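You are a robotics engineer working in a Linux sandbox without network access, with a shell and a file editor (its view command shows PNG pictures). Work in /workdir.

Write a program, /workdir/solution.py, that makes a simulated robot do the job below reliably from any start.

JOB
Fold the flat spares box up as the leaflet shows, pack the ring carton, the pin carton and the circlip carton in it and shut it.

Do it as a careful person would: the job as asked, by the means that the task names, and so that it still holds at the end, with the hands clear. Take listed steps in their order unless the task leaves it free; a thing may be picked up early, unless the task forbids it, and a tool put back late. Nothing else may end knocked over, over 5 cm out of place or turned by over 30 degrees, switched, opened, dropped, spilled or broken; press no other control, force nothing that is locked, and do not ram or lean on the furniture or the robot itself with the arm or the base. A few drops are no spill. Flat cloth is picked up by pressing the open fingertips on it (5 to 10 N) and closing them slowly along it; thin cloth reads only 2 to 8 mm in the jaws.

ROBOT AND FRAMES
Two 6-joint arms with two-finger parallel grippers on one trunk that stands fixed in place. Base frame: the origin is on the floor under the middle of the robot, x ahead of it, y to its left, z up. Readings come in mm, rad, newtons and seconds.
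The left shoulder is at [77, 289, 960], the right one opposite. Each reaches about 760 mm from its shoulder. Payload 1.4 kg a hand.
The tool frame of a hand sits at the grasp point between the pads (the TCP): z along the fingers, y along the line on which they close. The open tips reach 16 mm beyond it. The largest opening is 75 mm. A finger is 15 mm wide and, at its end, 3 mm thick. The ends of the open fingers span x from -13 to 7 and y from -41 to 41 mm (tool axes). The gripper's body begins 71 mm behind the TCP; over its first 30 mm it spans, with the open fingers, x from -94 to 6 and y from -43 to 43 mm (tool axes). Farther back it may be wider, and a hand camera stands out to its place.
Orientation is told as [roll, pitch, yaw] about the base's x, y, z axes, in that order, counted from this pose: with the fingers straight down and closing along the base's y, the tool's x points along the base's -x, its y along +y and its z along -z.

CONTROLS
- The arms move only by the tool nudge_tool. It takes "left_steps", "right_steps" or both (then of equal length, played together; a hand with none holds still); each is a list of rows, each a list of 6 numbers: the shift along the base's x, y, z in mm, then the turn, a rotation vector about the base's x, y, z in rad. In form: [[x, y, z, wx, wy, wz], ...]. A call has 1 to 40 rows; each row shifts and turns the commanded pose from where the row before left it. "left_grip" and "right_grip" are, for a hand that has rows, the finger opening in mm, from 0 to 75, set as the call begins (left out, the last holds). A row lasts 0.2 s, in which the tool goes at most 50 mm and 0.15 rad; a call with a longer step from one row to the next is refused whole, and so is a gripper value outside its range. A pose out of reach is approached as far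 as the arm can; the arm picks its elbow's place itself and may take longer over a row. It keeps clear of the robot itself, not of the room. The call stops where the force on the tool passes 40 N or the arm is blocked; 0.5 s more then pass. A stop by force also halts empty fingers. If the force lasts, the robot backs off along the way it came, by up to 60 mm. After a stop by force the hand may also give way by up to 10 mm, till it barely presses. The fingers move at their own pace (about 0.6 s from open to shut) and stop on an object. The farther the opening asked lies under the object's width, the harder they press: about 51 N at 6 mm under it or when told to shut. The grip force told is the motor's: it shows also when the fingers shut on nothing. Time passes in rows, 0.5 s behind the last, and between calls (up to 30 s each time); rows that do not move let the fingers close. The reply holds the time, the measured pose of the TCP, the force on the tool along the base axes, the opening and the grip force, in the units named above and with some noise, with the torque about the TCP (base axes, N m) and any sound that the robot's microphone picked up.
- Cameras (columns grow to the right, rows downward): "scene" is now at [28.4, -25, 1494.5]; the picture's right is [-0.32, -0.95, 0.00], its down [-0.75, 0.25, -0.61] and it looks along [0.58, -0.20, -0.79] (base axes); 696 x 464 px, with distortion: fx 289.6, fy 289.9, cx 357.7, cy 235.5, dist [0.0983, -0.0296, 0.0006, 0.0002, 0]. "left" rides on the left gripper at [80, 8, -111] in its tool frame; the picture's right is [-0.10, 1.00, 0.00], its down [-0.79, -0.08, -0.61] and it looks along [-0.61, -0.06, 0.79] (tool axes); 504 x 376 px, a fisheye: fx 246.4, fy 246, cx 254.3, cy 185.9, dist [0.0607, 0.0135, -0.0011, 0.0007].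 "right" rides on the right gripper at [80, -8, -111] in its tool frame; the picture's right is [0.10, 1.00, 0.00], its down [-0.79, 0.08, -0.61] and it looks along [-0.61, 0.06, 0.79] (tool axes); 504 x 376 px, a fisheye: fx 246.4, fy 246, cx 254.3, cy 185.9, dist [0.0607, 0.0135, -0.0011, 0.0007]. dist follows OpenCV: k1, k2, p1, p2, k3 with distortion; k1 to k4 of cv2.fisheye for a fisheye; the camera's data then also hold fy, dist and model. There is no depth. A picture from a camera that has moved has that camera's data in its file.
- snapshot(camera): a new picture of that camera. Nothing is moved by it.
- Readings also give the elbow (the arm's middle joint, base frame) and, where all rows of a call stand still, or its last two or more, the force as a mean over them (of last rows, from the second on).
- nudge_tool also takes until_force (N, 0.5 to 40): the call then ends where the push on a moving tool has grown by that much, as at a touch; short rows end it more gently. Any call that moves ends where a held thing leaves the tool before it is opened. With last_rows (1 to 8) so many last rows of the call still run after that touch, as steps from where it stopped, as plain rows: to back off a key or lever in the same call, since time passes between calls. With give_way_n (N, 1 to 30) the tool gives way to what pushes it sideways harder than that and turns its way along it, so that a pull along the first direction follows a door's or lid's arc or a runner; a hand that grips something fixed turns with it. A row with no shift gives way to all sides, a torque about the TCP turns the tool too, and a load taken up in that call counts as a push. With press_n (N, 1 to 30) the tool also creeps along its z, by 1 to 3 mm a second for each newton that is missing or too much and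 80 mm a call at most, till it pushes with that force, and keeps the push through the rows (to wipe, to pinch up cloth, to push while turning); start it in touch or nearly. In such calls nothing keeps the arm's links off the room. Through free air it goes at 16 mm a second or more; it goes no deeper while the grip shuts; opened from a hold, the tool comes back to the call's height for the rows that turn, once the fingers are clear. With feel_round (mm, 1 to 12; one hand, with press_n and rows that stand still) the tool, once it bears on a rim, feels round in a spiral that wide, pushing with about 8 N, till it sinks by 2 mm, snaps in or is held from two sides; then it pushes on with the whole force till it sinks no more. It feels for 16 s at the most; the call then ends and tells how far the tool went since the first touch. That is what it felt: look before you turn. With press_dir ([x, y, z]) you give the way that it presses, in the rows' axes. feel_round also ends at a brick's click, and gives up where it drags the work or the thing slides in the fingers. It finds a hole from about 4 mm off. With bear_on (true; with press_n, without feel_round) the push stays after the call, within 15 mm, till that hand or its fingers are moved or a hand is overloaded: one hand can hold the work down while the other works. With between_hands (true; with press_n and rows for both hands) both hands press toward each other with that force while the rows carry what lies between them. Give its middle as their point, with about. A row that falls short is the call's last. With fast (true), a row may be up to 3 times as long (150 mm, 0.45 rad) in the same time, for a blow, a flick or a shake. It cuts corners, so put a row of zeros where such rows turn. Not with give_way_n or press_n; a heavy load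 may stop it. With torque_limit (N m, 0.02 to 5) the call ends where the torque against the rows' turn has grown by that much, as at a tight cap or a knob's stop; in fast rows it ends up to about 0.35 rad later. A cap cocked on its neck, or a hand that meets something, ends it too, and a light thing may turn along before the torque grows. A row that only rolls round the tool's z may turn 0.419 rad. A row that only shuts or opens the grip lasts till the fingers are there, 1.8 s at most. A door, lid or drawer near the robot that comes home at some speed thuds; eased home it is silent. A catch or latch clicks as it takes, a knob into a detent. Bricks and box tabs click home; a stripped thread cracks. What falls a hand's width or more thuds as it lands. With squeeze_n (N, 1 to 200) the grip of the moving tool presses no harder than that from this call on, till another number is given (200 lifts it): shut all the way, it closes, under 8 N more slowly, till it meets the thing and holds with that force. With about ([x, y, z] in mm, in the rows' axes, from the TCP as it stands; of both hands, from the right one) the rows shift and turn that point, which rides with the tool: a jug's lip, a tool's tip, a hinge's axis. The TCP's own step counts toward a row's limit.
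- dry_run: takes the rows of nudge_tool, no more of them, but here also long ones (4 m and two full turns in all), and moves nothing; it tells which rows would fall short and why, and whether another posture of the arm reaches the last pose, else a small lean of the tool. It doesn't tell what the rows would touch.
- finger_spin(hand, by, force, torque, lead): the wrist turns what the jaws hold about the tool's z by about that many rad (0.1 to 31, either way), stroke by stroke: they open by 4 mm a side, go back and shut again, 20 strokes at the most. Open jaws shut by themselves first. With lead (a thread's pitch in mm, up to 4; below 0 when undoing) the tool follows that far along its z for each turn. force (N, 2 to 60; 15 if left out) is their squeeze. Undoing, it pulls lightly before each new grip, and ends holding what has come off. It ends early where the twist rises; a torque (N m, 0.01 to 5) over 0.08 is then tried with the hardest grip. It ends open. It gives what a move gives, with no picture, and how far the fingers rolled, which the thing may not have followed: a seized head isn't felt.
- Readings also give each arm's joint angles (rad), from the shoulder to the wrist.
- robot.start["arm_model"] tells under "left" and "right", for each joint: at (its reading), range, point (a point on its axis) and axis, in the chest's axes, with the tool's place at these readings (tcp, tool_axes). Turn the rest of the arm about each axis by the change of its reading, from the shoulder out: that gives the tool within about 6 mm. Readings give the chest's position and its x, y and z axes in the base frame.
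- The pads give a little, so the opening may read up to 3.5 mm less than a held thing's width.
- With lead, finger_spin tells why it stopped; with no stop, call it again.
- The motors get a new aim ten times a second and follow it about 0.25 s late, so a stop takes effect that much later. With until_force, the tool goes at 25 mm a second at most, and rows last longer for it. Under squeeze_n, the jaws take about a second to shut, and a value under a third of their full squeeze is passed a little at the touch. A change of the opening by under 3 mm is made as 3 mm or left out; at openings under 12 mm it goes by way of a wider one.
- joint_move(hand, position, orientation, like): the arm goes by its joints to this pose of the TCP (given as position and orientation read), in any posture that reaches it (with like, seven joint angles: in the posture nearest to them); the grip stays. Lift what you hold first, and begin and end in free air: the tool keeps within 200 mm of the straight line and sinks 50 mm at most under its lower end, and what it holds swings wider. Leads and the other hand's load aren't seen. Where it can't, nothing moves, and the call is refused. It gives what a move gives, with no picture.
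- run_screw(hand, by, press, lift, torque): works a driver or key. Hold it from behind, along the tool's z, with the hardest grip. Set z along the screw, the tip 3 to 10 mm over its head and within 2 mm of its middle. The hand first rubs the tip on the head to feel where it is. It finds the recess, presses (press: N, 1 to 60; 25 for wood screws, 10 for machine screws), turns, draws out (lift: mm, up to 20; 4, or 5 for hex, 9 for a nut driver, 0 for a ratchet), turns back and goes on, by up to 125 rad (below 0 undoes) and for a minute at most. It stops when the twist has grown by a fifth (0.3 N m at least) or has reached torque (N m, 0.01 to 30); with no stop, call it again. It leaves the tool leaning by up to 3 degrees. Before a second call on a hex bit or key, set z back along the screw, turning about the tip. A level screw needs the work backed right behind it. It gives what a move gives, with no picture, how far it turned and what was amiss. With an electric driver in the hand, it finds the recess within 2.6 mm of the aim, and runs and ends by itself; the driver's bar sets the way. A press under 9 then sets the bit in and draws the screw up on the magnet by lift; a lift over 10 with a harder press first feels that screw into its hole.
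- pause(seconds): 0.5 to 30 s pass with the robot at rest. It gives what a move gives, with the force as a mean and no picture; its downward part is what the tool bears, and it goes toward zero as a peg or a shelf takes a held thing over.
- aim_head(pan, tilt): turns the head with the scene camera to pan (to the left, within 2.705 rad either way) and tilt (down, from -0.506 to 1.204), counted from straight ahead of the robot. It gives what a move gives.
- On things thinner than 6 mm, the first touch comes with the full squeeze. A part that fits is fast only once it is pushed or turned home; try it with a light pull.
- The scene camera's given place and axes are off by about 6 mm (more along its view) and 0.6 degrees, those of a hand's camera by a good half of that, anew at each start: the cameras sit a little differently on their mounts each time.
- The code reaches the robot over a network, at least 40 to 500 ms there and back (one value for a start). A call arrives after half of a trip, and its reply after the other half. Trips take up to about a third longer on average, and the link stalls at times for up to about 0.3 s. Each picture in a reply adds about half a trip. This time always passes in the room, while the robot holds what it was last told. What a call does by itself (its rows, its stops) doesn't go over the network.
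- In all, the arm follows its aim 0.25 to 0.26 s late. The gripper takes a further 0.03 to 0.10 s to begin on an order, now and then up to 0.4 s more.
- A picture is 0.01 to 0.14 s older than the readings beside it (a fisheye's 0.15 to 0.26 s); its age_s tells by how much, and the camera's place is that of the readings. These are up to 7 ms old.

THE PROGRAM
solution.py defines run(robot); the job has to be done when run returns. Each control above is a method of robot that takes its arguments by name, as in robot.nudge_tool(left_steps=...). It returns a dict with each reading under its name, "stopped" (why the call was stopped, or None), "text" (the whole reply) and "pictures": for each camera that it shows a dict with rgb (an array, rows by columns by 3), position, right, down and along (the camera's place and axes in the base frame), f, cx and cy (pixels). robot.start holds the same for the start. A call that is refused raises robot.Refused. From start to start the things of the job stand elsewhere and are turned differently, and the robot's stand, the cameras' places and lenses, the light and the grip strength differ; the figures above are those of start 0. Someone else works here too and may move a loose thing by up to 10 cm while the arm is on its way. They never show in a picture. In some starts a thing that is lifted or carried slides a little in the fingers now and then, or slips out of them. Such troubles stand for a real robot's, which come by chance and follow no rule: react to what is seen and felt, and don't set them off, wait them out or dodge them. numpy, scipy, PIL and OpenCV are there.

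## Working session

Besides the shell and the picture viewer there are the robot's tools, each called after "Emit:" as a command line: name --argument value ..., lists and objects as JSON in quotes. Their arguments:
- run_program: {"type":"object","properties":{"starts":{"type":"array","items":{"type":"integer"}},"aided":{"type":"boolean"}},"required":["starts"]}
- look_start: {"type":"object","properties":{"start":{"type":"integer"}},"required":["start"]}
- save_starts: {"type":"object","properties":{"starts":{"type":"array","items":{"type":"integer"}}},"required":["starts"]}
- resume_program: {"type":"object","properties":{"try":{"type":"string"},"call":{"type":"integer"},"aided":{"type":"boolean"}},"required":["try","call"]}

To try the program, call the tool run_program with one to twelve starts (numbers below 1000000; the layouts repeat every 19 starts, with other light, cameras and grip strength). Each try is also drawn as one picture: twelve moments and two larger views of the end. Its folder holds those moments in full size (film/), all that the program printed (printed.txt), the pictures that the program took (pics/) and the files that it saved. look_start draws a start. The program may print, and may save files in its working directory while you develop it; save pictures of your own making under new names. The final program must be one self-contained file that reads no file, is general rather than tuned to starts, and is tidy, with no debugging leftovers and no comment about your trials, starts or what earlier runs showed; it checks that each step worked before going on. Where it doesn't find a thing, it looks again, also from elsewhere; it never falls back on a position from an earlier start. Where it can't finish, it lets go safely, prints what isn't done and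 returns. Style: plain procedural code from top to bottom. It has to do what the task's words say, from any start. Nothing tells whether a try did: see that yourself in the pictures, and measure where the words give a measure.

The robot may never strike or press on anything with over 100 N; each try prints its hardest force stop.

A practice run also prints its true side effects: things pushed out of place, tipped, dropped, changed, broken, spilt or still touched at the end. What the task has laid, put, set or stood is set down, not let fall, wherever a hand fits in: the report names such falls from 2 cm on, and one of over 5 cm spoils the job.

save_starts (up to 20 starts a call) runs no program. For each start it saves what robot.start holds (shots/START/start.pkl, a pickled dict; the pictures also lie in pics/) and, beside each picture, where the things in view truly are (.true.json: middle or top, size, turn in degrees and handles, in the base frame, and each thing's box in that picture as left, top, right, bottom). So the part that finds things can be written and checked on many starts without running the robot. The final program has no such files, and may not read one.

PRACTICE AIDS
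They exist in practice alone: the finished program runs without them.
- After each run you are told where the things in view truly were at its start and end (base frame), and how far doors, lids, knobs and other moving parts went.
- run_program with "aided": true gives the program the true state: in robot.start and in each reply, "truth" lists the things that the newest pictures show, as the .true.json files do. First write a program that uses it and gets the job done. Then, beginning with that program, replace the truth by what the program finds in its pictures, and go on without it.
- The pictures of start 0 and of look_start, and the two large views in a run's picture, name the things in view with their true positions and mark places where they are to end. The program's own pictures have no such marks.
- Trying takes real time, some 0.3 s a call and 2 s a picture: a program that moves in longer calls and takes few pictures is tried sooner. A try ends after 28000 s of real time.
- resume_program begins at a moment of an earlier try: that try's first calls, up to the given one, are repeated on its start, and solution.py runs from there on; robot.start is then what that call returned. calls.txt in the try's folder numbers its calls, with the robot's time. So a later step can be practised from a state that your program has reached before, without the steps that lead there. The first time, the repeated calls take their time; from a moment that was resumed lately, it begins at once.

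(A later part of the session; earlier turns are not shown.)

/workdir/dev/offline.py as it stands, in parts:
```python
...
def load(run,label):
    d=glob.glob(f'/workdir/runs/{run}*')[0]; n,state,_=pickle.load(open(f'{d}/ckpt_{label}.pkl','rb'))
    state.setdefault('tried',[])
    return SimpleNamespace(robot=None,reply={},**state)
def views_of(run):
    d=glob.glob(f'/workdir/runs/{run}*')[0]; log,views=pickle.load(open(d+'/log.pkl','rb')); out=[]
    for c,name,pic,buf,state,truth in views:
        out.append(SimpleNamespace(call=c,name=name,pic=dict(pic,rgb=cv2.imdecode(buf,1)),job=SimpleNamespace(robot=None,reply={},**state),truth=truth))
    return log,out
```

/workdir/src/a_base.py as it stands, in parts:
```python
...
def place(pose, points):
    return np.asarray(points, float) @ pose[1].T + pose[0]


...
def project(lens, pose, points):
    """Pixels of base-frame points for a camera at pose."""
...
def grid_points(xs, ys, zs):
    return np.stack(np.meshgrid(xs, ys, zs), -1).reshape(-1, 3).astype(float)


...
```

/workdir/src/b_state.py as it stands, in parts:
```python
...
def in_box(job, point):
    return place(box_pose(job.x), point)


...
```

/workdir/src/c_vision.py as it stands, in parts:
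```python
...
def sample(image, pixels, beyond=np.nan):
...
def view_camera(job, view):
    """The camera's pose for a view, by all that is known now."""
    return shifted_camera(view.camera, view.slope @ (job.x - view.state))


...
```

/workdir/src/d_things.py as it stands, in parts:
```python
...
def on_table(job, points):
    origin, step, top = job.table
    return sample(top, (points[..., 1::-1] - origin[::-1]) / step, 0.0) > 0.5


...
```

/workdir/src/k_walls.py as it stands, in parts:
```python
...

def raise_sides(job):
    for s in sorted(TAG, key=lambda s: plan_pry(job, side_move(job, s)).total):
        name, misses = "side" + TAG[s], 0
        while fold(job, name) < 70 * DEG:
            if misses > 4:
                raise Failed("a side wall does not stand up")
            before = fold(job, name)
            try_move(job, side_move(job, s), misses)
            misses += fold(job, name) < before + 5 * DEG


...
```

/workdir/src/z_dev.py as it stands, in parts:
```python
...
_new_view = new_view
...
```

```bash
cd /workdir && cat src/g_survey.py dev/offline.py dev/maps.py
```

```text
# ---------------------------------------------------------------- looking round

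def take_view(job, name):
    return new_view(job, name, take_picture(job, name))


def look(job, name):
    """Takes a picture and corrects the filter by the box's edges in it."""
    view = take_view(job, name)
    fit_box(job, view)
    return view


def glance(job, hand):
    """Checks the box with a hand's camera, and with the other cameras too if anything is in doubt."""
    loosen(job, 1.0, 0.5 * DEG)
    views, trial = [take_view(job, hand)], twin(job)
    fit_box(trial, views[0])
    if crease_spreads(job).max() > 6 * DEG or fit_share(views) < 0.75:
        views, trial = views + [take_view(job, name) for name in (OTHER[hand], "scene")], twin(job)
        read_creases(trial, views)
    if fit_share(views) < 0.65:
        raise Failed("the box does not look as it should")
    job.x, job.cov = trial.x, trial.cov


def aim_head(job, pan):
    take_reply(job, job.robot.aim_head(pan=float(pan), tilt=1.0))


def locate_box(job, near, reach):
    """Searches the head camera's pictures for the box. Returns the view that shows it."""
    for pan in (0.0, -0.5, 0.5):
        aim_head(job, heading_of(near) + pan)
        view, trial = take_view(job, "scene"), twin(job)
        score, x, y, yaw = find_box(job, view, near, reach, np.arange(0, 360, 4) * DEG)
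        trial.x[STAND] = x, y, wrap(yaw)
        loosen(trial, shift=12)
        read_creases(trial, [view])
        if score > 0.3 and fit_share([view]) > 0.65:
            job.x, job.cov = trial.x, trial.cov
            return view
    raise Failed("the box was not found")


def look_again(job):
    """With the hands parked, finds where the box is and how it is folded."""
    loosen(job, 4, 5 * DEG)
    aim_head(job, heading_of(job.x))
    views, trial = [take_view(job, name) for name in ("scene", *HANDS)], twin(job)
    read_creases(trial, views)
    if fit_share(views[:1]) > 0.85:
        job.x, job.cov = trial.x, trial.cov
    else:
        locate_box(job, job.x[:2], 300)
        read_creases(job, views)


def view_pose(job, hand, target, distance, twist=0.0, sideways=0.0):
    """A clear pose from which the hand's camera sees target just beyond the fingertips, or None."""
    toward = bearing(hand, target)
    eye, axes = camera_mount(job, hand)
    for lean in np.arange(0, 1.0, 0.1):
        rot = hand_rotation(toward + twist, np.hypot(lean, sideways), toward + np.arctan2(sideways, lean))
        position = target - rot @ (eye + distance * unit(axes @ [0, -0.2, 1]))
        position[2] = max(position[2], job.x[2] + 75)
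        q, room = motor_joints(job, hand, position, rot)
        if room > 0.12 and hand_gaps(job, hand, q[None], WIDE, present_panels(job))[1][0] > 25:
            return position, rot
    return None


def calibrate(job, hand):
    """Looks at the flat blank from several postures, which shows the arm's and the camera's errors."""
    fingers = 0
    for twist, sideways, distance in ((0, 0, 300), (0.9, 0.3, 260), (-0.9, -0.3, 260), (0, 0, 235)):
        pose = view_pose(job, hand, in_box(job, [0, 30, 0]), distance, twist, sideways)
        if pose is None:
            continue
        travel(job, hand, pose, WIDE)
        wait(job, 0.5)
        picture = take_picture(job, hand)
        if fingers < 2:
            fingers += fit_fingers(job, hand, picture)
        view, trial = new_view(job, hand, picture), twin(job)
        fit_box(trial, view)
        if fit_share([view]) > 0.7:
            job.x, job.cov = trial.x, trial.cov
        else:
            park(job, hand)
            look_again(job)
    park(job, hand)


def note_cartons(job, view, names):
    """Notes where a view shows these cartons. Returns those that it does not show."""
    return [name for name in names if not find_carton(job, view, name, np.array([420.0, 0, 0]), 480)]


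def search_cartons(job, names):
    """Looks for cartons with the head, then with the hands' cameras. Returns those that were not found."""
    for pan in (-0.4, 0.3):
        if names:
            aim_head(job, pan)
            names = note_cartons(job, look(job, "scene"), names)
    aim_head(job, heading_of(job.x))
    for hand, x, y in (("right", 270, -120), ("right", 480, -120), ("left", 270, 150), ("left", 480, 150)):
        pose = view_pose(job, hand, np.array([x, y, job.x[2]]), 330) if names else None
        if pose is not None:
            travel(job, hand, pose, WIDE)
            names = note_cartons(job, look(job, hand), names)
            park(job, hand)
    return names


def survey(job):
    """Finds the blank, the leaflet, the table and the cartons, and the errors of the arms and cameras."""
    paths = {hand: line(tool_pose(job, hand), park_pose(hand), rows=12) for hand in HANDS}
    follow(job, paths, {hand: WIDE for hand in HANDS}, free=True)
    view = locate_box(job, np.array([400.0, 80.0]), 400)
    for pan in (0.7, -0.3):
        if find_leaflet(job, view):
            break
        aim_head(job, pan)
        view = look(job, "scene")
    for hand in HANDS:
        calibrate(job, hand)
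    aim_head(job, heading_of(job.x))
    view = look(job, "scene")
    find_leaflet(job, view)
    find_table(job, view)
    search_cartons(job, note_cartons(job, view, CARTON_SIZE))


"""loads the built solution without running it; make(start) gives a job at the true layout"""
import sys,pickle,json,glob,os
os.chdir('/tmp'); src=open('/workdir/solution.py').read(); exec(compile(src,'solution.py','exec')); print=_print
def make(s):
    st=pickle.load(open(f'/workdir/shots/{s}/start.pkl','rb')); job=new_job(SimpleNamespace(start=st))
    T={}
    for f in glob.glob(f'/workdir/shots/{s}/**/*.true.json',recursive=True):
        for t in json.load(open(f))['things']: T[t['name']]=t
    b=T['flat spares box']; job.x[[0,1,5]]=*b['centre'][:2],b['yaw']*DEG
    view=_new_view(job,'scene',st['pictures']['scene']); find_leaflet(job,view)
    job.table=(np.array([-500.,-1000]),10.,np.ones((200,200),np.float32))
    job.cartons={k[:-7]:(np.array(t['centre']),spin(2,t['yaw']*DEG)) for k,t in T.items() if 'carton' in k}
    for h in HANDS: job.arms[h].q=solve_joints(h,*park_pose(h))[0]
    return job
def load(run,label):
    d=glob.glob(f'/workdir/runs/{run}*')[0]; n,state,_=pickle.load(open(f'{d}/ckpt_{label}.pkl','rb'))
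    state.setdefault('tried',[])
    return SimpleNamespace(robot=None,reply={},**state)
def views_of(run):
    d=glob.glob(f'/workdir/runs/{run}*')[0]; log,views=pickle.load(open(d+'/log.pkl','rb')); out=[]
    for c,name,pic,buf,state,truth in views:
        out.append(SimpleNamespace(call=c,name=name,pic=dict(pic,rgb=cv2.imdecode(buf,1)),job=SimpleNamespace(robot=None,reply={},**state),truth=truth))
    return log,out
exec(open('/workdir/dev/offline.py').read())
job=make(4); job.cartons={}; job.leaflet=(np.array([3000.,0,0]),np.eye(3))
def setf(**k):
    for n,a in k.items(): expect(job,PANELS[1+SHORT.index(n.replace('M','-').replace('P','+'))].name,a*DEG,DEG)
moves=[]
def add(name,m): moves.append((name,m,job.x.copy(),job.locked))
add('liftM',side_move(job,-1)); add('liftP',side_move(job,1))
setf(sM=18,sP=18); add('lift2M',side_move(job,-1)); add('lift2P',side_move(job,1))
setf(sM=50,sP=50); add('strM',side_move(job,-1)); add('strP',side_move(job,1))
setf(sM=78,sP=78); add('feM',ear_move(job,'front',-1,0)); setf(feM=76); add('feP',ear_move(job,'front',1,0)); setf(feP=76); add('beM',ear_move(job,'back',-1,0)); setf(beM=76); add('beP',ear_move(job,'back',1,0)); setf(beP=76)
add('front',front_move(job)); setf(fr=28,rim=8); add('roll',roll_move(job))
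setf(fr=90,rim=81,sM=89,sP=89,feM=90,feP=90,**{'in':98}); job.locked=True
add('bkeM',back_ear_move(job,-1)); add('bkeP',back_ear_move(job,1)); setf(beM=90,beP=90)
add('lidedge',lid_edge_move(job)); setf(lid=17,bk=3); add('back',back_move(job)); setf(lid=20,bk=44)
add('wingM',wing_move(job,-1)); setf(wM=89); add('wingP',wing_move(job,1)); setf(wP=89); add('flap',flap_move(job)); setf(flp=57)
add('shut',SimpleNamespace(planner=plan_shut))
def rate(k,stand):
    name,m,x,job.locked=moves[k]; job.x=x.copy(); job.x[STAND]=stand*np.array([1,1,DEG]); return m.planner(job,m)
if __name__=='__main__' and len(sys.argv)>1: exec(sys.argv[1])
```

```bash
cd /workdir && cat > dev/tables.py <<'E'
exec(open('/workdir/dev/offline.py').read())
ims=[]
for run in sys.argv[1:]:
    log,V=views_of(run); job=load(run,'raise_sides'); n=pickle.load(open(glob.glob(f'/workdir/runs/{run}*')[0]+'/ckpt_raise_sides.pkl','rb'))[0]
    v=[v for v in V if v.name=='scene' and v.call<=n][-1]
    view=_new_view(v.job,'scene',v.pic); cam=view_camera(job,view)
    x,y=np.meshgrid(np.arange(850,100,-2.5),np.arange(600,-500,-2.5),indexing='ij'); P=np.stack([x,y,0*x+740],-1)
    im=sample(v.pic['rgb'].astype(np.float32),project(view.picture,cam,P),0.).astype(np.uint8)[...,::-1].copy()
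    m=on_table(job,P).astype(np.uint8)
    cv2.drawContours(im,cv2.findContours(m,cv2.RETR_LIST,cv2.CHAIN_APPROX_NONE)[0],-1,(0,0,255),1)
    pts=np.vstack([in_box(job,grid_points([-96,96],[-71,220],[0]))]+[c[0][None] for c in job.cartons.values()]+[place(job.leaflet,[[0,-200,0],[0,200,0]])])
    px=np.stack([(600-pts[:,1])/2.5,(850-pts[:,0])/2.5],1).astype(np.int32)
    cv2.polylines(im,[cv2.convexHull(px)],True,(0,255,255),1); cv2.putText(im,run,(5,15),0,.5,(255,255,255))
    ims.append(im)
while len(ims)%3: ims.append(0*ims[0])
cv2.imwrite('/tmp/tables.png',np.vstack([np.hstack(ims[i:i+3]) for i in range(0,len(ims),3)]))
E
python3 dev/tables.py 081_start5 081_start9 081_start12 081_start20 081_start27 081_start29 081_start32 081_start33 081_start36 081_start37 076_start3 076_start4
```

```text
(no output)
```

View /tmp/tables.png

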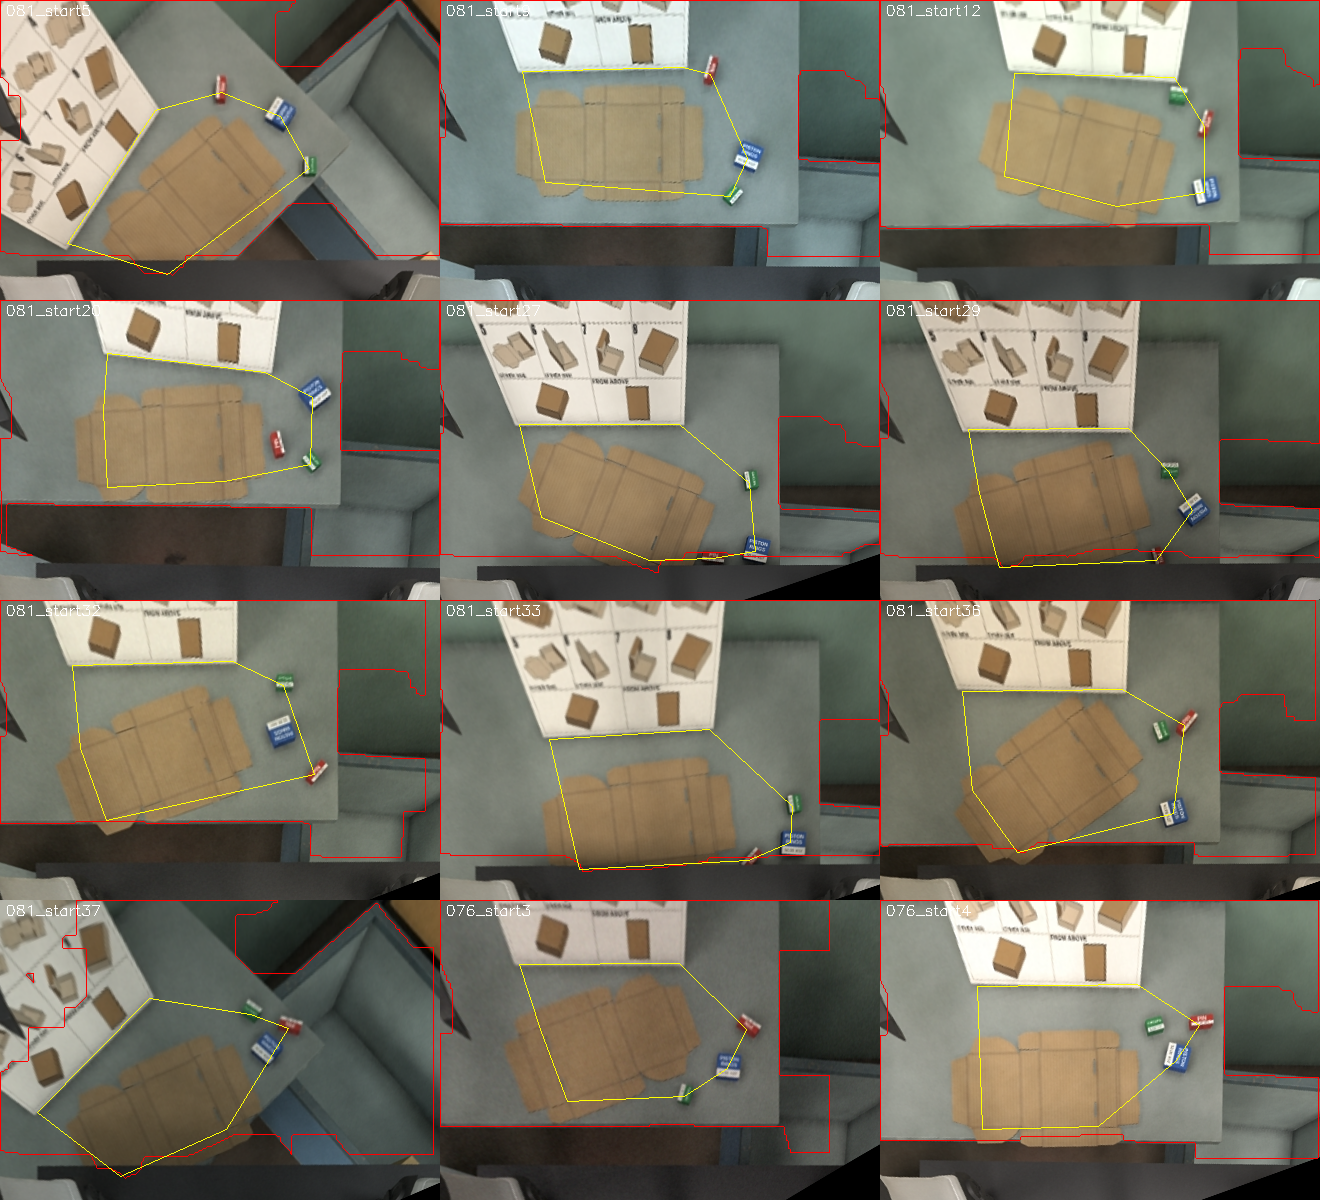

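```bash
cd /workdir && cat dev/ed.py; cat src/b_state.py | sed -n 1,75p; grep -v '^$' runs/081_start37/out.txt | sed -n '/--- raise_front/,$p' | cut -c1-260 | head -70
```

```text
def sub(path, old, new):
    s=open('/workdir/'+path).read()
    assert old in s, (path, old)
    open('/workdir/'+path,'w').write(s.replace(old,new,1))
def rep(path, a, b, new):
    s=open('/workdir/'+path).read(); i=s.index(a); j=s.index(b,i+1) if b else len(s)
    open('/workdir/'+path,'w').write(s[:i]+new+s[j:])
# ---------------------------------------------------------------- what is known
# One Kalman filter holds the box's pose, its crease angles, the head camera's error and, for each
# arm, the errors that lie between its motors' readings and its true hand and camera.

FOLDS, HEAD = slice(6, 20), slice(20, 26)
STAND = [0, 1, 5]  # the box's x, y and yaw
JOINT_TERMS = 7
ARM_SPREAD = np.concatenate([
    [.015, .015, .015, .04, .04, .04], [.002, .002, .002, .003, .003, .003], [.008] * 6, [.008] * 6,
    [0, .001, .002, .01, .02, .02], [.002, .001, .001, .002, .002, .003], [0, 0, 0, .003, .003, .003],
    [3, 3, 3, .006, .006, .006], [2.5, 2.5, 2.5, .005, .005, .005]]) + 1e-6
ARM = {hand: slice(26 + i * len(ARM_SPREAD), 26 + (i + 1) * len(ARM_SPREAD)) for i, hand in enumerate(HANDS)}
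HOME_JOINTS = np.array([0.0, 0.5, 1.6, 0.8, 0.0, 0.0])
TABLE_GUESS = 740.0
JOINT_LAG = np.array([.007, .006, .016, .016, .014, .013])
LAG_PER_LOAD = np.array([0, .0019, 0, .003, 0, 0])
JOINT_STIFFNESS = np.array([80.0, 80.0, 80.0, 10.0, 10.0, 10.0])  # N m per rad between aim and reading
JOINT_FLEX = np.array([.0006, .0006, .0012, .008, .009, .009])     # rad per N m between reading and link


def told_tool(reply, hand):
    rot = Rotation.from_euler("xyz", reply[hand + "_orientation"]).as_matrix() @ DOWN
    return np.array(reply[hand + "_position"], float), rot


def new_job(robot):
    start = robot.start
    spread = np.concatenate([[1, 1, 15, 1e-4, 1e-4, 1e-2], [1e-3] * 14, [4, 4, 6, .008, .008, .008],
                             ARM_SPREAD, ARM_SPREAD])
    job = SimpleNamespace(robot=robot, x=np.zeros(len(spread)), cov=np.diag(spread ** 2), arms={}, reply=start,
                          cartons={}, packed={}, leaflet=(np.array([3000.0, 0, 0]), np.eye(3)), table=None,
                          clicks=0, locked=False, random=np.random.default_rng(0), variety=0.0, tried=[])
    job.x[2] = TABLE_GUESS + HALF_CARD
    for hand in HANDS:
        tool = told_tool(start, hand)
        camera = told_pose(start["pictures"][hand])
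        q = solve_joints(hand, *tool)[0]
        job.arms[hand] = SimpleNamespace(
            q=q, aim=q.copy(), way=np.zeros(6), opening=start[hand + "_grip_width"], lost=0.001,
            mount=(local(tool, camera[0]), tool[1].T @ camera[1]), lag_scale=np.ones(6), holds=None,
            hold_aim=None, gripping=False, load=None)
    return job


def box_pose(x):
    return x[:3].copy(), spin(2, x[5]) @ spin(1, x[4]) @ spin(0, x[3])


def in_box(job, point):
    return place(box_pose(job.x), point)


def box_heading(job, way):
    """Base-frame heading of a level direction of the box frame."""
    return job.x[5] + heading_of(way)


def table_height(job):
    return job.x[2] - HALF_CARD


def present_panels(job):
    return panel_poses(box_pose(job.x), job.x[FOLDS])


def folded(job, angles):
    """The panels' poses with some creases at other angles."""
    return panel_poses(box_pose(job.x), [angles.get(p.name, now) for p, now in zip(PANELS[1:], job.x[FOLDS])])


def fold(job, name):
    return job.x[FOLDS][INDEX[name] - 1]


def expect(job, name, angle, spread):
--- raise_front at call 235, clock 571
 235 >> slide l at [-101.  -30.   24.] from [451. 150.  46.] to [365. 135.  22.]
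 239 l 75/77 box 454 149 y46 (-4 +1 +0)
 247 l 78/80 box 367 134 y22 (-3 -1 +0)
 247 >> pry inner: l 0.0/1.1 at [ -15. -171.] z [   0.   -0. -100.] hold [0, 0] [ -0.   0. 100.] var 0.0 1s
 249 l 56/66 box 367 134 y22 (-3 +0 +0)
      press[w74.9 I101,1.4 O176,-1.5 t0] shut[w67.3 I102,1.8 O169,-1.3 t0] 22[w54.7 I107,3.1 O158,23.0 t1]  261 l 74/76 44/45 43/45 box 367 134 y22 (-4 +0 +0)
 261 >> pry inner: l 0.0/1.1 at [ -15. -171.] z [   0.   -0. -100.] hold [0, 0] [ -0.   0. 100.] var 0.0 0s
 263 l 64/71 box 367 134 y22 (-4 +1 +0)
      press[w74.9 I101,1.6 O176,-1.2 t1] shut[w68.4 I102,2.0 O170,-0.8 t1] 22[w54.4 I106,2.9 O157,22.4 t1]  275 l 75/78 45/47 43/44 box 368 133 y22 (-4 +1 +0)
 275 >> lift inner: r 0.2/0.9 at [ -15. -171.] z [ 17.   9. -98.] hold [-32.  20.] [ 12. -15. -98.] var 0.5 1s
 279 r 88/93 box 368 133 y22 (-4 +1 +0)
       pushed 82% 7.1 N 
 292 r 102/108 78/80 52/55 box 368 133 y22 (-4 +0 +0)
 292 >> pry inner: l 0.0/2.4 at [   0. -171.] z [   0.   -0. -100.] hold [0, 0] [  0.  -0. 100.] var 1.0 0s
 296 l 48/50 box 368 133 y22 (-4 +0 +0)
      press[w74.9 I102,1.2 O177,-1.8 t1] shut[w67.0 I104,1.8 O171,-1.0 t1] 22[w59.0 I108,2.3 O163,23.8 t16]  308 l 58/60 43/45 48/48 box 368 133 y22 (-4 +0 +0)
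 308 >> pry inner: l 0.0/3.1 at [ -15. -171.] z [   0.   -0. -100.] hold [0, 0] [ -0.   0. 100.] var 1.5 0s
 310 l 63/67 box 368 133 y22 (-4 +0 +0)
      press[w74.9 I101,0.9 O176,-2.1 t1] shut[w68.0 I102,0.8 O170,-2.3 t1] 22[w54.4 I109,2.4 O159,22.4 t1]  322 l 75/76 45/46 43/44 box 368 133 y22 (-4 -0 +1)
 322 >> lift inner: r 1.1/2.0 at [   0. -171.] z [ 32.   7. -95.] hold [ 0. 20.] [ 14. -55. -82.] var 2.0 1s
 326 r 59/60 box 368 133 y22 (-4 +0 +0)
       pushed 100% 7.8 N 
 340 r 64/65 93/98 49/51 box 369 133 y22 (-4 +0 +0)
 340 >> slide l at [-101.6    0.    24. ] from [365. 133.  22.] to [335. 120.  30.]
 344 l 67/71 box 367 134 y22 (-4 -0 +0)
 352 l 74/79 box 337 120 y29 (-4 +0 +1)
 352 >> pry inner: r 0.0/2.4 at [ -15. -171.] z [   0.   -0. -100.] hold [0, 0] [ -0.   0. 100.] var 2.5 3s
 355 r 90/100 box 337 120 y29 (-4 -0 +1)
      press[w74.9 I105,0.1 O180,-2.2 t1] shut[w64.8 I110,0.3 O174,-2.2 t1] 30[w55.4 I115,4.7 O162,33.7 t26]  367 r 82/85 79/82 75/77 box 337 118 y29 (-3 -0 +1) rim 8/14
 367 >> lift inner: r 0.4/2.3 at [ -15. -171.] z [ 17.   9. -98.] hold [32. 40.] [  9. -18. -98.] var 3.0 1s
 372 r 72/83 box 337 118 y29 (-3 +1 +1)
       pushed 99% 2.8 N  fr 44 rim 24 in 10
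 387 r 93/106 52/54 68/72 box 337 118 y29 (-3 +1 +1) s+ 73 fr 22 rim 11 in 1
 387 >> lift inner: r 0.8/2.9 at [ -15. -171.] z [ 32.   7. -95.] hold [64. 20.] [ -4. -45. -89.] var 3.5 1s
 392 r 80/82 box 337 118 y29 (-3 +0 +1)
       pushed 36% 3.2 N  fr 41 rim 16 in 4
 401 r 82/84 39/61 36/42 box 337 118 y29 (-3 +0 +1) fr 22 rim 11 in 1
 401 !! the front wall does not come up 
Traceback (most recent call last):
  File "solution.py", line 3065, in run
  File "solution.py", line 2252, in raise_front
<run_path>.Failed: the front wall does not come up
--- fail at call 401, clock 974
```

```bash
cd /workdir && cat src/i_pry.py src/i_fold.py
```

```text
# ---------------------------------------------------------------- prying a flat edge off the table

PRY_FORCE, PRY_GAP = 22.0, 6.5


def pry_rots(job, move, level, tilts):
    """Rotations of a hand that tilts about the crease, from the one at which both fingertips are down."""
    return turn(np.outer(tilts, box_pose(job.x)[1] @ PANELS[INDEX[move.crease]].axis)) @ level


def pry_tips(job, move, rot, opening):
    """The fingertip that stands on the blank, and the one beyond its edge."""
    out = np.sign(rot[:, 1] @ box_pose(job.x)[1] @ PANELS[INDEX[move.crease]].way) * EY * opening / 2
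    return lowest_point(rot) * [1, 0, 1] - out, lowest_point(rot) * [1, 0, 1] + out


def bearing_down(rots, point, shares):
    """Forces and moments with which shares of the prying force bear down at a point of the tool."""
    forces = np.outer(shares, -PRY_FORCE * EZ)
    return np.hstack([forces, np.cross(rots @ (point - TIP), forces)])


def plan_pry(job, move):
    best, way, stages = NO_PLAN, PANELS[INDEX[move.crease]].way, [present_panels(job)] * 4
    for lean, twist, k in grid_points(np.arange(-40, 41, 8), [90, 270], range(len(move.spots))):
        rot = tool_choices(box_heading(job, -way) + 4 * DEG * np.sign(lean), [0], [lean], [twist], False)[0]
        spot, inner = move.spots[int(k)], pry_tips(job, move, rot, WIDE)[0]
        rots = np.array([pry_rots(job, move, rot, [-0.04, -0.04, top / 2, top]) for top in move.tops])
        pivot = in_box(job, [*spot, HALF_CARD] + (PRY_GAP - WIDE) * way)
        pushes = np.array([bearing_down(some, inner, [0, 1, 1, 1]) for some in rots])
        for hand in HANDS:
            rated = path_costs(job, hand, pivot + np.outer([25, 0, 0, 0], EZ) - rots @ inner, rots, WIDE, stages, pushes,
                               [move.panel])
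            totals = (rated.costs + 2 * (move.tops[0] - move.tops[rated.keep]) + 3.4 * (lean != 0) + 3 * (1 + rot[2, 2])
                      + 0.3 * (k > 0) + retry_cost(job, hand, spot, rot))
            if totals.min(initial=99) < best.total:
                best = SimpleNamespace(hand=hand, total=totals.min(), rot=rot, at=spot,
                                       top=move.tops[rated.keep[totals.argmin()]])
    return best


def pry_edge(job, move, plan):
    """With one fingertip pressed on the blank, takes an edge with the other and tilts the hand."""
    hand, arm, width = plan.hand, job.arms[plan.hand], lever(move.crease, plan.at)
    if arm.holds is not None:
        stand_off(job, hand)
    park(job, OTHER[hand])
    inner, outer = pry_tips(job, move, plan.rot, WIDE)
    rot = pry_rots(job, move, plan.rot, [-HALF_CARD * 2 / WIDE])[0]
    foot = [*plan.at, -HALF_CARD] + PRY_GAP * PANELS[INDEX[move.crease]].way
    travel(job, hand, at_tip(in_box(job, foot) + 20 * EZ, rot, outer), WIDE)
    glance(job, hand)
    through(job, hand, in_box(job, foot) + np.outer([14, 9, 5, 2, 0, 0, 0, 0, 0, 0], EZ), rot, outer,
            bearing_down(rot, (inner + outer) / 2, [0, 0, 0, 0, 0.05, 0.15, 0.3, 0.5, 0.75, 1]), rest=1)
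    DEVSHOW(job, move, plan, 'press')
    level, pivot = tool_pose(job, hand)[1], tip_place(job, hand, inner)
    through(job, hand, [pivot] * 2, level, inner, bearing_down(level, 0.85 * inner + 0.15 * outer, [1, 1]))
    arm.gripping = True
    send(job, {hand: arm.aim[None]}, {hand: width + 2}, rest=7, squeeze_n=move.squeeze)
    DEVSHOW(job, move, plan, 'shut')
    tilts, span = plan.top * np.linspace(0, 1.03, 10)[1:] ** 1.4, max(arm.opening - width, 0)
    openings = span * np.cos(tilts) + np.sqrt(width ** 2 - (span * np.sin(tilts)) ** 2)
    rots = pry_rots(job, move, level, tilts)
    points = [pivot + rot @ (inner - pry_tips(job, move, plan.rot, opening)[0]) for rot, opening in zip(rots, openings)]
    through(job, hand, points, rots, inner, bearing_down(rots, inner, np.ones(len(rots))))
    DEVSHOW(job, move, plan, '%.0f' % (plan.top / DEG))
    wait(job, 3)
    send(job, {hand: np.linspace(arm.aim, arm.q, 5)[1:]}, {hand: WIDE}, squeeze_n=200)
    stand_off(job, hand, 40)
    expect(job, move.crease, 0.5 * plan.top, 14 * DEG)
    loosen(job, 3)
    glance(job, hand)


# ---------------------------------------------------------------- bending creases

CREASE_MOMENT = 0.92  # N mm for each mm of crease, while it yields
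KEPT_SHARE = 0.58     # of the angle at which a crease is held for some seconds


def crease_moment(name):
    panel = PANELS[INDEX[name]]
    on_crease = panel.corners[np.abs((panel.corners - panel.point[:2]) @ panel.way[:2]) < 0.1]
    return CREASE_MOMENT * np.linalg.norm(on_crease[0] - on_crease[-1])


def lever(name, spot):
    """Distance on the flat blank from a crease to a spot."""
    panel = PANELS[INDEX[name]]
    return (spot - panel.point[:2]) @ panel.way[:2]


def crease_angle(poses, k):
    panel = PANELS[k]
    way = poses[panel.parent][1].T @ poses[k][1] @ panel.way
    return np.arctan2(way[2], way @ panel.way)


def push_along(job, plan, track, stride, most, stray):
    """Pushes a panel along a track, a stride (mm) at a time, and harder (by most N at most) while the finger trails.

    The track has points of the plan's tip, the forces there and the panel's normals. It ends where the finger
    is more than stray off the track. Returns the index reached and the last force.
    """
    fine = np.linspace(0, len(track.points) - 1, 400)
    points = between(track.points, fine)
    length = np.r_[0, np.cumsum(np.linalg.norm(np.diff(points, axis=0), axis=1))]
    at, extra, steer, stalls = 0, 0.0, np.zeros(3), 0
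    for _ in range(int(length[-1] / stride) + 8):
        goal = min(np.searchsorted(length, length[at] + stride), len(fine) - 1)
        rows = np.linspace(fine[at], fine[goal], 5)[1:]
        forces = between(track.forces, rows) + extra * between(track.normals, rows) + steer
        rots = turn(between(getattr(track, "turns", 0 * track.points), rows)) @ plan.rot
        through(job, plan.hand, between(track.points, rows), rots, plan.tip, forces, forces)
        here = tip_place(job, plan.hand, plan.tip)
        before, at = at, np.linalg.norm(points - here, axis=1).argmin()
        stalled = length[at] < length[before] + 1
        stalls = stalls + (stalled and (extra >= most or length[at] > length[-1] - 5))
        if np.linalg.norm(here - points[at]) > stray or length[at] > length[-1] - 1.5 or stalls > 1:
            break
        extra = np.clip(extra + 0.13 * (length[goal] - length[at] - 1) + 0.6 * stalled, -1, most)
        steer = np.clip(steer + track.steering * (points[at] - here), -2, 2)
    return fine[at], forces[-1]


def pad_foot(rots, inward):
    """For open fingers, the outer of which stands on the table: the tool's point at the foot of its pad."""
    sides = -np.sign(rots[:, :, 1] @ inward)
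    points = np.einsum("nij,nkj->nki", rots, claw_points(WIDE, [1]) * np.stack([1 + 0 * sides, sides, 1 + 0 * sides], 1)[:, None])
    heights = points[..., 2] - points[..., 2].min(1, keepdims=True)
    rows = np.arange(len(rots))
    pick = np.where(heights <= 2.5, points @ inward, -np.inf).argmax(1)
    return np.einsum("nji,nj->ni", rots, points[rows, pick] - heights[rows, pick, None] * EZ)


def lift_arc(job, lift, spot, shares):
    """The track of an edge's lower corner at shares of a lift, with the stages and the ways out."""
    rises = lift.rise * np.asarray(shares, float)
    angles = fold(job, lift.crease) + rises
    giving = np.minimum(rises / (12 * DEG), 1) + 0.25 * np.maximum(rises / (12 * DEG) - 1, 0) ** 0.7
    stages = [folded(job, {lift.crease: angle, **{name: fold(job, name) + most * give for name, most in lift.giving.items()}})
              for angle, give in zip(angles, giving)]
    points = np.array([place(poses[INDEX[lift.panel]], [*spot, -HALF_CARD]) for poses in stages])
    crease, pose = PANELS[INDEX[lift.crease]], stages[0][INDEX[lift.crease]]
    axis = pose[1] @ crease.axis
    normals = unit(np.cross(axis, points - place(pose, crease.point)))
    ways = np.cross(normals, axis)
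    need = crease_moment(lift.crease) / lever(lift.crease, spot)
    bending = need * np.interp(rises, [0, 0.2, 0.6], [0, 1, 1.15])
    thrust = max(3.2 + 1.7 * need, 6.5) + 0.5 * min(job.variety, 2) + 0 * angles
    if points[0, 2] > table_height(job) + 3.5:
        thrust = np.interp(angles, [0.5, 1.1], [2.2 + 0.9 * need, 1.0 + 0.3 * need])
    return SimpleNamespace(stages=stages, points=points, ways=ways, normals=normals, steering=0.0, angles=angles,
                           depth=np.clip(points[0, 2] - table_height(job), 0, 11),
                           forces=bending[:, None] * normals - thrust[:, None] * ways)


def plan_lift(job, lift):
    options = []
    for spot in lift.spots:
        arc = lift_arc(job, lift, spot, [0, 0, 0.35, 0.7, 1])
        stages, points, ways, forces = arc.stages, arc.points - arc.depth * EZ, arc.ways, arc.forces
        points[0], forces[0] = points[0] + 10 * ways[0] + 20 * EZ, 0
        # The hand is turned a little, so that the lowest corner of the pad meets the edge first.
        askew, lean = grid_points([0, 6, 13], np.arange(-45, 46, 9), [0])[:, :2].T
        choices = np.concatenate([tool_choices(heading_of(-ways[0]) + a * DEG * np.sign(b), [6, 9, 14], [b], [90, 270], False)
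                                  for a, b in zip(askew, lean)])
        awkward = np.repeat(0.06 * np.abs(askew - 6), 6) + 2 * (1 + choices[:, 2, 2]) + 8 * np.abs(choices[:, 2, 1]) - 0.8
        tips = pad_foot(choices, -ways[0])
        rots = np.repeat(choices[:, None], len(points), 1)
        positions = points - np.einsum("nkij,nj->nki", rots, tips)
        for hand in HANDS:
            rated = path_costs(job, hand, positions, rots, WIDE, stages, forces, [lift.panel])
            rated.costs += awkward[rated.keep]
            options += [SimpleNamespace(hand=hand, cost=rated.costs[i], balls=rated.balls[i], aimed=rated.aimed[i],
                                        rot=choices[rated.keep[i]], tip=tips[rated.keep[i]], at=spot,
                                        points=points[1:], forces=forces[1:]) for i in best_few(rated, 5)]
    return pair_up(job, options, lift.support, stages[1:])


def touch_down(job, hand, point, rot, tip):
    """Lowers a fingertip at a point of the table till it sinks no more. Returns whether it met anything."""
    through(job, hand, [point + up * EZ for up in (13, 8, 4, 1, -2)], rot, tip, rest=1)
    for depth in (6, 10, 14):
        before = tip_place(job, hand, tip)[2]
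        through(job, hand, [point - (depth - 2) * EZ, point - depth * EZ], rot, tip)
        if before - tip_place(job, hand, tip)[2] < 1.0 and tip_place(job, hand, tip)[2] > point[2] - depth + 4:
            return True
    return False


def meet_edge(job, plan, arc):
    """Sets the outer fingertip down beside an edge and slides it home. Returns where it is, from the edge."""
    hand, rot, tip = plan.hand, plan.rot, plan.tip
    foot, out = arc.points[0] - arc.depth * EZ, unit(arc.ways[0] * [1, 1, 0])
    if arc.depth > 10:
        through(job, hand, [foot + 8 * out + up * EZ for up in (14, 6, 2, 0)], rot, tip)
        on_table = False
    else:
        on_table = touch_down(job, hand, foot + 6 * out, rot, tip)
    here = tip_place(job, hand, tip)
    goal = np.r_[foot[:2], here[2] if on_table else max(here[2], foot[2] - 9)]
    share = np.minimum(np.arange(1, 9) / 5, 1)[:, None]
    forces = -2.5 * share * out
    if on_table:
        forces = between(np.array([-4 * EZ, -7 * out - 4.5 * EZ, arc.forces[0] - 1.5 * EZ]), [0, .3, .6, .8, 1, 1, 1.5, 2])
    through(job, hand, here + share * (goal - here), rot, tip, forces, forces)
    miss = tip_place(job, hand, tip) - arc.points[0]
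    return miss - max(miss @ out - 2, 0) * out


def lift_edge(job, lift, plan):
    """Pushes the pad of an open finger against a low edge and carries it up by friction."""
    hand, rot, tip = plan.hand, plan.rot, plan.tip
    take_hold(job, plan)
    arc = lift_arc(job, lift, plan.at, [0])
    travel(job, hand, at_tip(arc.points[0] + 8 * unit(arc.ways[0] * [1, 1, 0]) + 20 * EZ, rot, tip), WIDE)
    glance(job, hand)
    arc = lift_arc(job, lift, plan.at, np.linspace(0, 1, 13))
    angles = arc.angles
    arc.points = arc.points + meet_edge(job, plan, arc)
    reached, force = push_along(job, plan, arc, lift.stride * (1 if arc.depth < 3.5 else 1.5), 2.5, 6)
    wait(job, 2)
    back = between(arc.points, reached * np.array([1, 0.9, 0.75, 0.6]))
    out = unit(arc.ways[0] * [1, 1, 0])
    leaving = [*back[:2], back[2] + 2 * out, back[3] + 9 * out, back[3] + 12 * out + 12 * EZ, back[3] + 12 * out + 28 * EZ]
    fading = np.outer([0.55, 0.25, 0, 0, 0, 0], force)
    through(job, hand, leaving, rot, tip, fading, fading, free=True)
    expect(job, lift.crease, max(angles[0], 0.6 * np.interp(reached, np.arange(13), angles) - 0.06), 14 * DEG)
    doubt(job, set(PANELS[INDEX[lift.panel]].line) - {INDEX[lift.crease]}, 2 * DEG)
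    glance(job, hand)


def touch_positions(rots, points, edge_point, outward, push, depth):
    """Tool positions at which the finger (its points) reaches depth past a panel's edge and just touches it,
    and how far from its end it touches."""
    along = np.cross(outward, push)
    axis = rots[..., 2] - (rots[..., 2] @ along)[:, None] * along
    inward = np.where((axis @ push < 0)[:, None], unit(axis), -outward)
    sideways = np.cross(along, -inward)
    cloud = turned(rots, points)
    deep, lead = np.einsum("cnj,cj->cn", cloud, inward), np.einsum("cnj,cj->cn", cloud, sideways)
    deepest = deep.max(1)
    counted = deep > deepest[:, None] - depth
    lead = np.where(counted, lead, -np.inf)
    near = np.exp((lead - lead.max(1, keepdims=True)) / 0.7)
    middle = (near * (cloud @ along)).sum(1) / near.sum(1)
    short = deepest - (near * deep).sum(1) / near.sum(1)
    return (edge_point + inward * (depth - deepest)[:, None] - sideways * (lead.max(1) + HALF_CARD)[:, None]
            - along * middle[:, None]), short


def stroke_stages(job, stroke, count):
    """The panels' poses at even steps of a stroke, and the size of its push at each."""
    angles = np.array([list(key.values()) for key in stroke.keys])
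    length = np.r_[0, np.cumsum(np.abs(np.diff(angles, axis=0)).max(1) + 1e-6)]
    steps = np.linspace(0, length[-1], count)
    stages = [folded(job, {name: np.interp(s, length, angles[:, k]) for k, name in enumerate(stroke.keys[0])})
              for s in steps]
    return stages, np.interp(steps, length, stroke.pushes)


def stroke_path(job, stroke, spot, rots, points, stages, sizes):
    """Tool positions and forces (candidate, stage) of a push on a panel."""
    positions, forces, shorts = [], [], []
    for poses, size in zip(stages, sizes):
        origin, axes = poses[INDEX[stroke.panel]]
        outward, push = axes @ stroke.outward, axes[:, 2]
        position, short = touch_positions(rots, points, place((origin, axes), [*spot, 0]), outward, push, stroke.depth)
        low = position[:, 2] + turned(rots, points[points[:, 2] == 16])[..., 2].min(1) - table_height(job)
        positions.append(position + np.maximum(4 - low, 0)[:, None] * EZ)
        slant = -(rots[..., 2] @ push) / np.maximum(-(rots[..., 2] @ outward) - 0.15, 0.01)
        forces.append(size * (push - np.clip(slant + 0.3, 0, stroke.thrust)[:, None] * outward))
        shorts.append(short)
    return np.stack(positions, 1), np.stack(forces, 1), np.stack(shorts, 1)


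def entry_shift(stroke, stages, rots):
    """From where the finger first touches to where it waits, clear of the panel."""
    push = stages[0][INDEX[stroke.panel]][1][:, 2]
    across = push - (rots[..., 2] @ push)[..., None] * rots[..., 2]
    return -9 * unit(across * [1, 1, 0])


def plan_stroke(job, stroke):
    stages, sizes = stroke_stages(job, stroke, 5)
    normals = np.array([poses[INDEX[stroke.panel]][1][:, 2] for poses in stages])
    choices = tool_choices(heading_of(normals.sum(0)), np.arange(-42, 43, 14), np.arange(-42, 43, 14), np.arange(0, 360, 30))
    points = claw_points(0)[::3]
    options = []
    for spot in stroke.spots:
        contacts = np.array([place(poses[INDEX[stroke.panel]], [*spot, 0]) for poses in stages])
        for hand in HANDS:
            near = choices[motor_joints(job, hand, contacts[2] - choices @ TIP, choices)[1] > -0.15]
            if len(near) == 0:
                continue
            positions, forces, shorts = stroke_path(job, stroke, spot, near, points, stages, sizes)
            waiting = positions[:, :1] + entry_shift(stroke, stages, near)[:, None] + 25 * EZ
            rated = path_costs(job, hand, np.concatenate([waiting, positions], 1),
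                               np.repeat(near[:, None], len(stages) + 1, 1), 0, stages[:1] + stages,
                               np.concatenate([0 * waiting, forces], 1), [stroke.panel], FINGER_SIDE != 0)
            near, positions, forces = near[rated.keep], positions[rated.keep], forces[rated.keep]
            reach = np.linalg.norm(positions + (near @ TIP)[:, None] - contacts, axis=-1)
            rated.costs += (1.5 * (1 + near[:, 2, 2]) + 0.12 * ((reach / stroke.depth - 1) ** 2).sum(1)
                            + 2 * np.maximum(-(near[:, :, 2] @ normals[:2].T) - 0.85, 0).sum(1)
                            + stroke.by_tip * (shorts[rated.keep, :2].mean(1) / stroke.depth
                                               + 3.3 * np.maximum(-(near[:, :, 2] @ normals[0]) - 0.25, 0)))
            options += [SimpleNamespace(hand=hand, cost=rated.costs[i], balls=rated.balls[i], aimed=rated.aimed[i],
                                        rot=near[i], tip=np.zeros(3), at=spot, points=contacts, forces=forces[i])
                        for i in best_few(rated, 6)]
    return pair_up(job, options, stroke.support, stages)


def play_stroke(job, stroke, plan):
    """Pushes a panel round with the shut fingers, holds it till the crease has set, and lets it come back."""
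    hand, rot = plan.hand, plan.rot
    take_hold(job, plan)
    for last in (False, True):
        stages, sizes = stroke_stages(job, stroke, 20)
        positions, forces, _ = (a[0] for a in stroke_path(job, stroke, plan.at, rot[None], claw_points(0), stages, sizes))
        waiting = positions[0] + entry_shift(stroke, stages, rot)
        if not last:
            travel(job, hand, (waiting + 25 * EZ, rot), 0)
            glance(job, hand)
    normals = np.array([poses[INDEX[stroke.panel]][1][:, 2] for poses in stages])
    forces *= np.minimum(np.arange(1, len(stages) + 1) / 3, 1)[:, None]
    through(job, hand, [waiting + 22 * EZ, waiting + 12 * EZ, waiting + 4 * EZ, waiting, positions[0]], rot, plan.tip)
    track = SimpleNamespace(points=positions, forces=forces, normals=normals, steering=0.08)
    reached, force = push_along(job, plan, track, stroke.stride, stroke.extra, 14)
    wait(job, 4)
    back = np.linspace(reached, stroke.back * reached, 10)[1:]
    fading = (force @ between(normals, reached)) * np.linspace(0.7, -0.3, len(back)).clip(0)
    points = between(positions, back) + np.outer(np.linspace(0, stroke.rise, len(back)), EZ)
    leaving = points[-1] - 5 * between(normals, back[-1]) * [1, 1, 0]
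    fading = np.vstack([fading[:, None] * between(normals, back), np.zeros((3, 3))])
    through(job, hand, [*points, leaving, leaving + 12 * EZ, leaving + 26 * EZ], rot, plan.tip, fading, fading, free=True)
    held = np.interp(reached, np.arange(len(stages)), [crease_angle(poses, INDEX[stroke.panel]) for poses in stages])
    expect(job, stroke.panel, max(fold(job, stroke.panel), KEPT_SHARE * held), 18 * DEG)
    doubt(job, PANELS[INDEX[stroke.panel]].line[:-1], 7 * DEG)
    doubt(job, [k for k, panel in enumerate(PANELS) if panel.parent == INDEX[stroke.panel]], 10 * DEG)
    glance(job, hand)
```

```bash
cd /workdir && for d in runs/081_*; do echo == $d; grep -v '^$' $d/out.txt | sed -n '/--- raise_front/,/--- lock_front/p' | grep -E '>>|press|pushed|!!' | sed 's/ z \[.*\] hold.*var/ var/; s/box [0-9]* [-0-9]* y[-0-9]* ([^)]*)//; s/ [0-9]*\/[0-9]* [0-9]*\/[0-9]* [0-9]*\/[0-9]*//' | cut -c1-150; done | grep -v -A0 xxx | head -90
```

```text
== runs/081_start12
 267 >> slide l at [-103.5  -30.    24. ] from [393.  41.   7.] to [410.  45. -30.]
 279 >> pry inner: r 0.0/2.5 at [  15. -171.] var 0.0 7s
      press[w74.5 I107,-0.1 O181,-1.7 t0] shut[w68.0 I108,1.6 O176,-0.3 t0] 30[w60.0 I111,5.0 O162,35.7 t25]  294 r  rim 8/13 in 3/0
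 294 >> lift inner: r 0.0/0.6 at [   0. -171.] var 0.0 1s
       pushed 100% 2.3 N  fr 45 rim 21 in 13
 314 >> lift inner: r 0.1/1.1 at [ -15. -171.] var 0.5 1s
       pushed 28% 4.0 N  fr 40 rim 15 in 9
 327 >> lift inner: r 0.5/1.6 at [   0. -171.] var 1.0 1s
       pushed 28% 4.0 N  fr 40 rim 15 in 8
 340 >> lift inner: r 0.1/2.0 at [  15. -171.] var 1.5 1s
       pushed 25% 4.0 N  fr 35 rim 15 in 9
== runs/081_start20
 237 >> slide l at [-103.2  -30.    24. ] from [453. 118.  14.] to [440. 120.  -0.]
 249 >> pry inner: l 0.0/1.7 at [ -15. -171.] var 0.0 1s
      press[w74.7 I104,4.2 O178,2.0 t0] shut[w68.8 I106,4.0 O175,2.2 t0] 22[w55.5 I110,3.3 O161,24.0 t1]  263 l 
 263 >> pry inner: l 0.0/1.6 at [ -15. -171.] var 0.0 0s
      press[w74.4 I101,3.3 O176,1.0 t1] shut[w71.8 I102,3.0 O174,1.0 t1] 22[w57.4 I107,3.1 O160,24.5 t1]  277 l 
 277 >> lift inner: r 0.4/1.1 at [   0. -171.] var 0.5 1s
       pushed 98% 7.3 N  fr 20 rim 18 in 12
 297 >> lift inner: r 0.8/1.6 at [  15. -171.] var 1.0 1s
       pushed 99% 2.5 N  s- 73 fe- 76 fr 54 rim 15 in 8
== runs/081_start27
 232 >> pry inner: r 0.0/1.0 at [ -15. -171.] var 0.0 0s
      press[w74.4 I103,1.4 O178,-1.3 t0] shut[w66.9 I107,0.5 O173,-2.3 t0] 30[w61.0 I108,3.1 O161,33.4 t27]  248 r  rim 9/15
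 248 >> lift inner: r 0.3/1.0 at [ -15. -171.] var 0.0 1s
       pushed 100% 2.8 N  fr 45 rim 24 in 13
 267 >> lift inner: r 0.3/1.7 at [ -15. -171.] var 0.5 1s
       pushed 100% 2.6 N  s- 73 fe- 85 s+ 74 fe+ 85 fr 76 rim 19 in 8
== runs/081_start29
 247 >> pry inner: r 0.0/1.3 at [ -15. -171.] var 0.0 0s
      press[w74.9 I105,1.4 O180,-1.1 t0] shut[w65.9 I109,1.4 O175,-1.2 t0] 22[w63.4 I108,3.4 O167,26.3 t17]  263 r  rim 4/6
 263 >> lift inner: r 0.1/0.8 at [  15. -171.] var 0.0 1s
       pushed 100% 3.4 N  fr 49 rim 16 in 10
== runs/081_start32
 266 >> pry inner: r 0.0/4.6 at [ -15. -171.] var 0.0 7s
      press[w74.6 I104,3.6 O178,1.7 t0] shut[w68.6 I107,3.3 O175,1.7 t0] 22[w65.0 I105,5.8 O166,29.5 t18]  282 r  rim 4
 282 >> lift inner: r 0.1/0.7 at [   0. -171.] var 0.0 1s
       pushed 86% 6.7 N  fr 35 rim 24 in 12
 304 >> lift inner: r 0.1/1.4 at [ -15. -171.] var 0.5 1s
       pushed 99% 2.4 N  fe+ 83 fr 67 rim 18 in 6
== runs/081_start33
 252 >> pry inner: r 0.0/0.9 at [ -15. -171.] var 0.0 0s
      press[w74.6 I103,0.9 O178,-1.6 t0] shut[w66.1 I106,1.0 O172,-1.4 t0] 30[w53.0 I112,3.3 O158,30.6 t7]  268 r  rim 7
 268 >> lift inner: r 0.3/1.2 at [ -15. -171.] var 0.0 1s
       pushed 99% 2.5 N  fr 44 rim 20 in 10
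 290 >> lift inner: r 0.3/1.8 at [ -15. -171.] var 0.5 1s
       pushed 99% 3.3 N  s- 71 fe- 84 s+ 74 fe+ 84 fr 74 rim 17 in 7
== runs/081_start36
 225 >> pry inner: l 0.0/4.8 at [ -15. -171.] var 0.0 7s
      press[w74.5 I104,2.8 O179,0.3 t-0] shut[w66.7 I108,2.1 O174,0.1 t0] 22[w56.6 I115,1.0 O168,21.9 t16]  241 l 
 241 >> pry inner: l 0.0/4.7 at [ -15. -171.] var 0.0 7s
      press[w74.9 I104,1.2 O179,-0.9 t1] shut[w69.4 I106,0.4 O175,-1.4 t1] 22[w57.7 I115,0.7 O168,22.6 t17]  255 l  rim 3
 255 >> lift inner: r 0.1/0.8 at [   0. -171.] var 0.5 1s
       pushed 90% 7.2 N  fr 37 rim 23 in 12
 277 >> lift inner: r 0.2/1.2 at [   0. -171.] var 1.0 1s
       pushed 100% 3.2 N  s- 71 fe- 80 fr 67 rim 17 in 6
== runs/081_start37
 235 >> slide l at [-101.  -30.   24.] from [451. 150.  46.] to [365. 135.  22.]
 247 >> pry inner: l 0.0/1.1 at [ -15. -171.] var 0.0 1s
      press[w74.9 I101,1.4 O176,-1.5 t0] shut[w67.3 I102,1.8 O169,-1.3 t0] 22[w54.7 I107,3.1 O158,23.0 t1]  261 l 
 261 >> pry inner: l 0.0/1.1 at [ -15. -171.] var 0.0 0s
      press[w74.9 I101,1.6 O176,-1.2 t1] shut[w68.4 I102,2.0 O170,-0.8 t1] 22[w54.4 I106,2.9 O157,22.4 t1]  275 l 
 275 >> lift inner: r 0.2/0.9 at [ -15. -171.] var 0.5 1s
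       pushed 82% 7.1 N 
 292 >> pry inner: l 0.0/2.4 at [   0. -171.] var 1.0 0s
      press[w74.9 I102,1.2 O177,-1.8 t1] shut[w67.0 I104,1.8 O171,-1.0 t1] 22[w59.0 I108,2.3 O163,23.8 t16]  308 l 
 308 >> pry inner: l 0.0/3.1 at [ -15. -171.] var 1.5 0s
      press[w74.9 I101,0.9 O176,-2.1 t1] shut[w68.0 I102,0.8 O170,-2.3 t1] 22[w54.4 I109,2.4 O159,22.4 t1]  322 l 
 322 >> lift inner: r 1.1/2.0 at [   0. -171.] var 2.0 1s
       pushed 100% 7.8 N 
 340 >> slide l at [-101.6    0.    24. ] from [365. 133.  22.] to [335. 120.  30.]
 352 >> pry inner: r 0.0/2.4 at [ -15. -171.] var 2.5 3s
      press[w74.9 I105,0.1 O180,-2.2 t1] shut[w64.8 I110,0.3 O174,-2.2 t1] 30[w55.4 I115,4.7 O162,33.7 t26]  367 r  rim 8/14
 367 >> lift inner: r 0.4/2.3 at [ -15. -171.] var 3.0 1s
       pushed 99% 2.8 N  fr 44 rim 24 in 10
 387 >> lift inner: r 0.8/2.9 at [ -15. -171.] var 3.5 1s
       pushed 36% 3.2 N  fr 41 rim 16 in 4
 401 !! the front wall does not come up 
== runs/081_start5
 221 >> slide l at [-102.1  -30.    24. ] from [410. 122.  52.] to [365.  30.  15.]
 233 >> pry inner: r 0.0/0.9 at [ -15. -171.] var 0.0 2s
      press[w74.9 I104,1.6 O178,-0.5 t0] shut[w67.9 I106,1.3 O174,-1.1 t0] 30[w61.6 I107,4.7 O161,35.7 t28]  248 r  rim 8/12
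 248 >> lift inner: r 0.1/0.9 at [ -15. -171.] var 0.0 1s
       pushed 100% 2.4 N  fr 45 rim 22 in 10
 269 >> lift inner: r 0.3/2.2 at [   0. -171.] var 0.5 1s
       pushed 99% 2.5 N  s- 71 fe- 84 s+ 72 fe+ 84 fr 74 rim 17 in 7
== runs/081_start9
 222 >> pry inner: l 0.0/1.3 at [ -15. -171.] var 0.0 0s
      press[w74.6 I103,0.2 O177,-2.6 t0] shut[w68.2 I106,0.5 O174,-2.1 t0] 22[w54.1 I115,1.5 O165,22.1 t1]  238 l 
```

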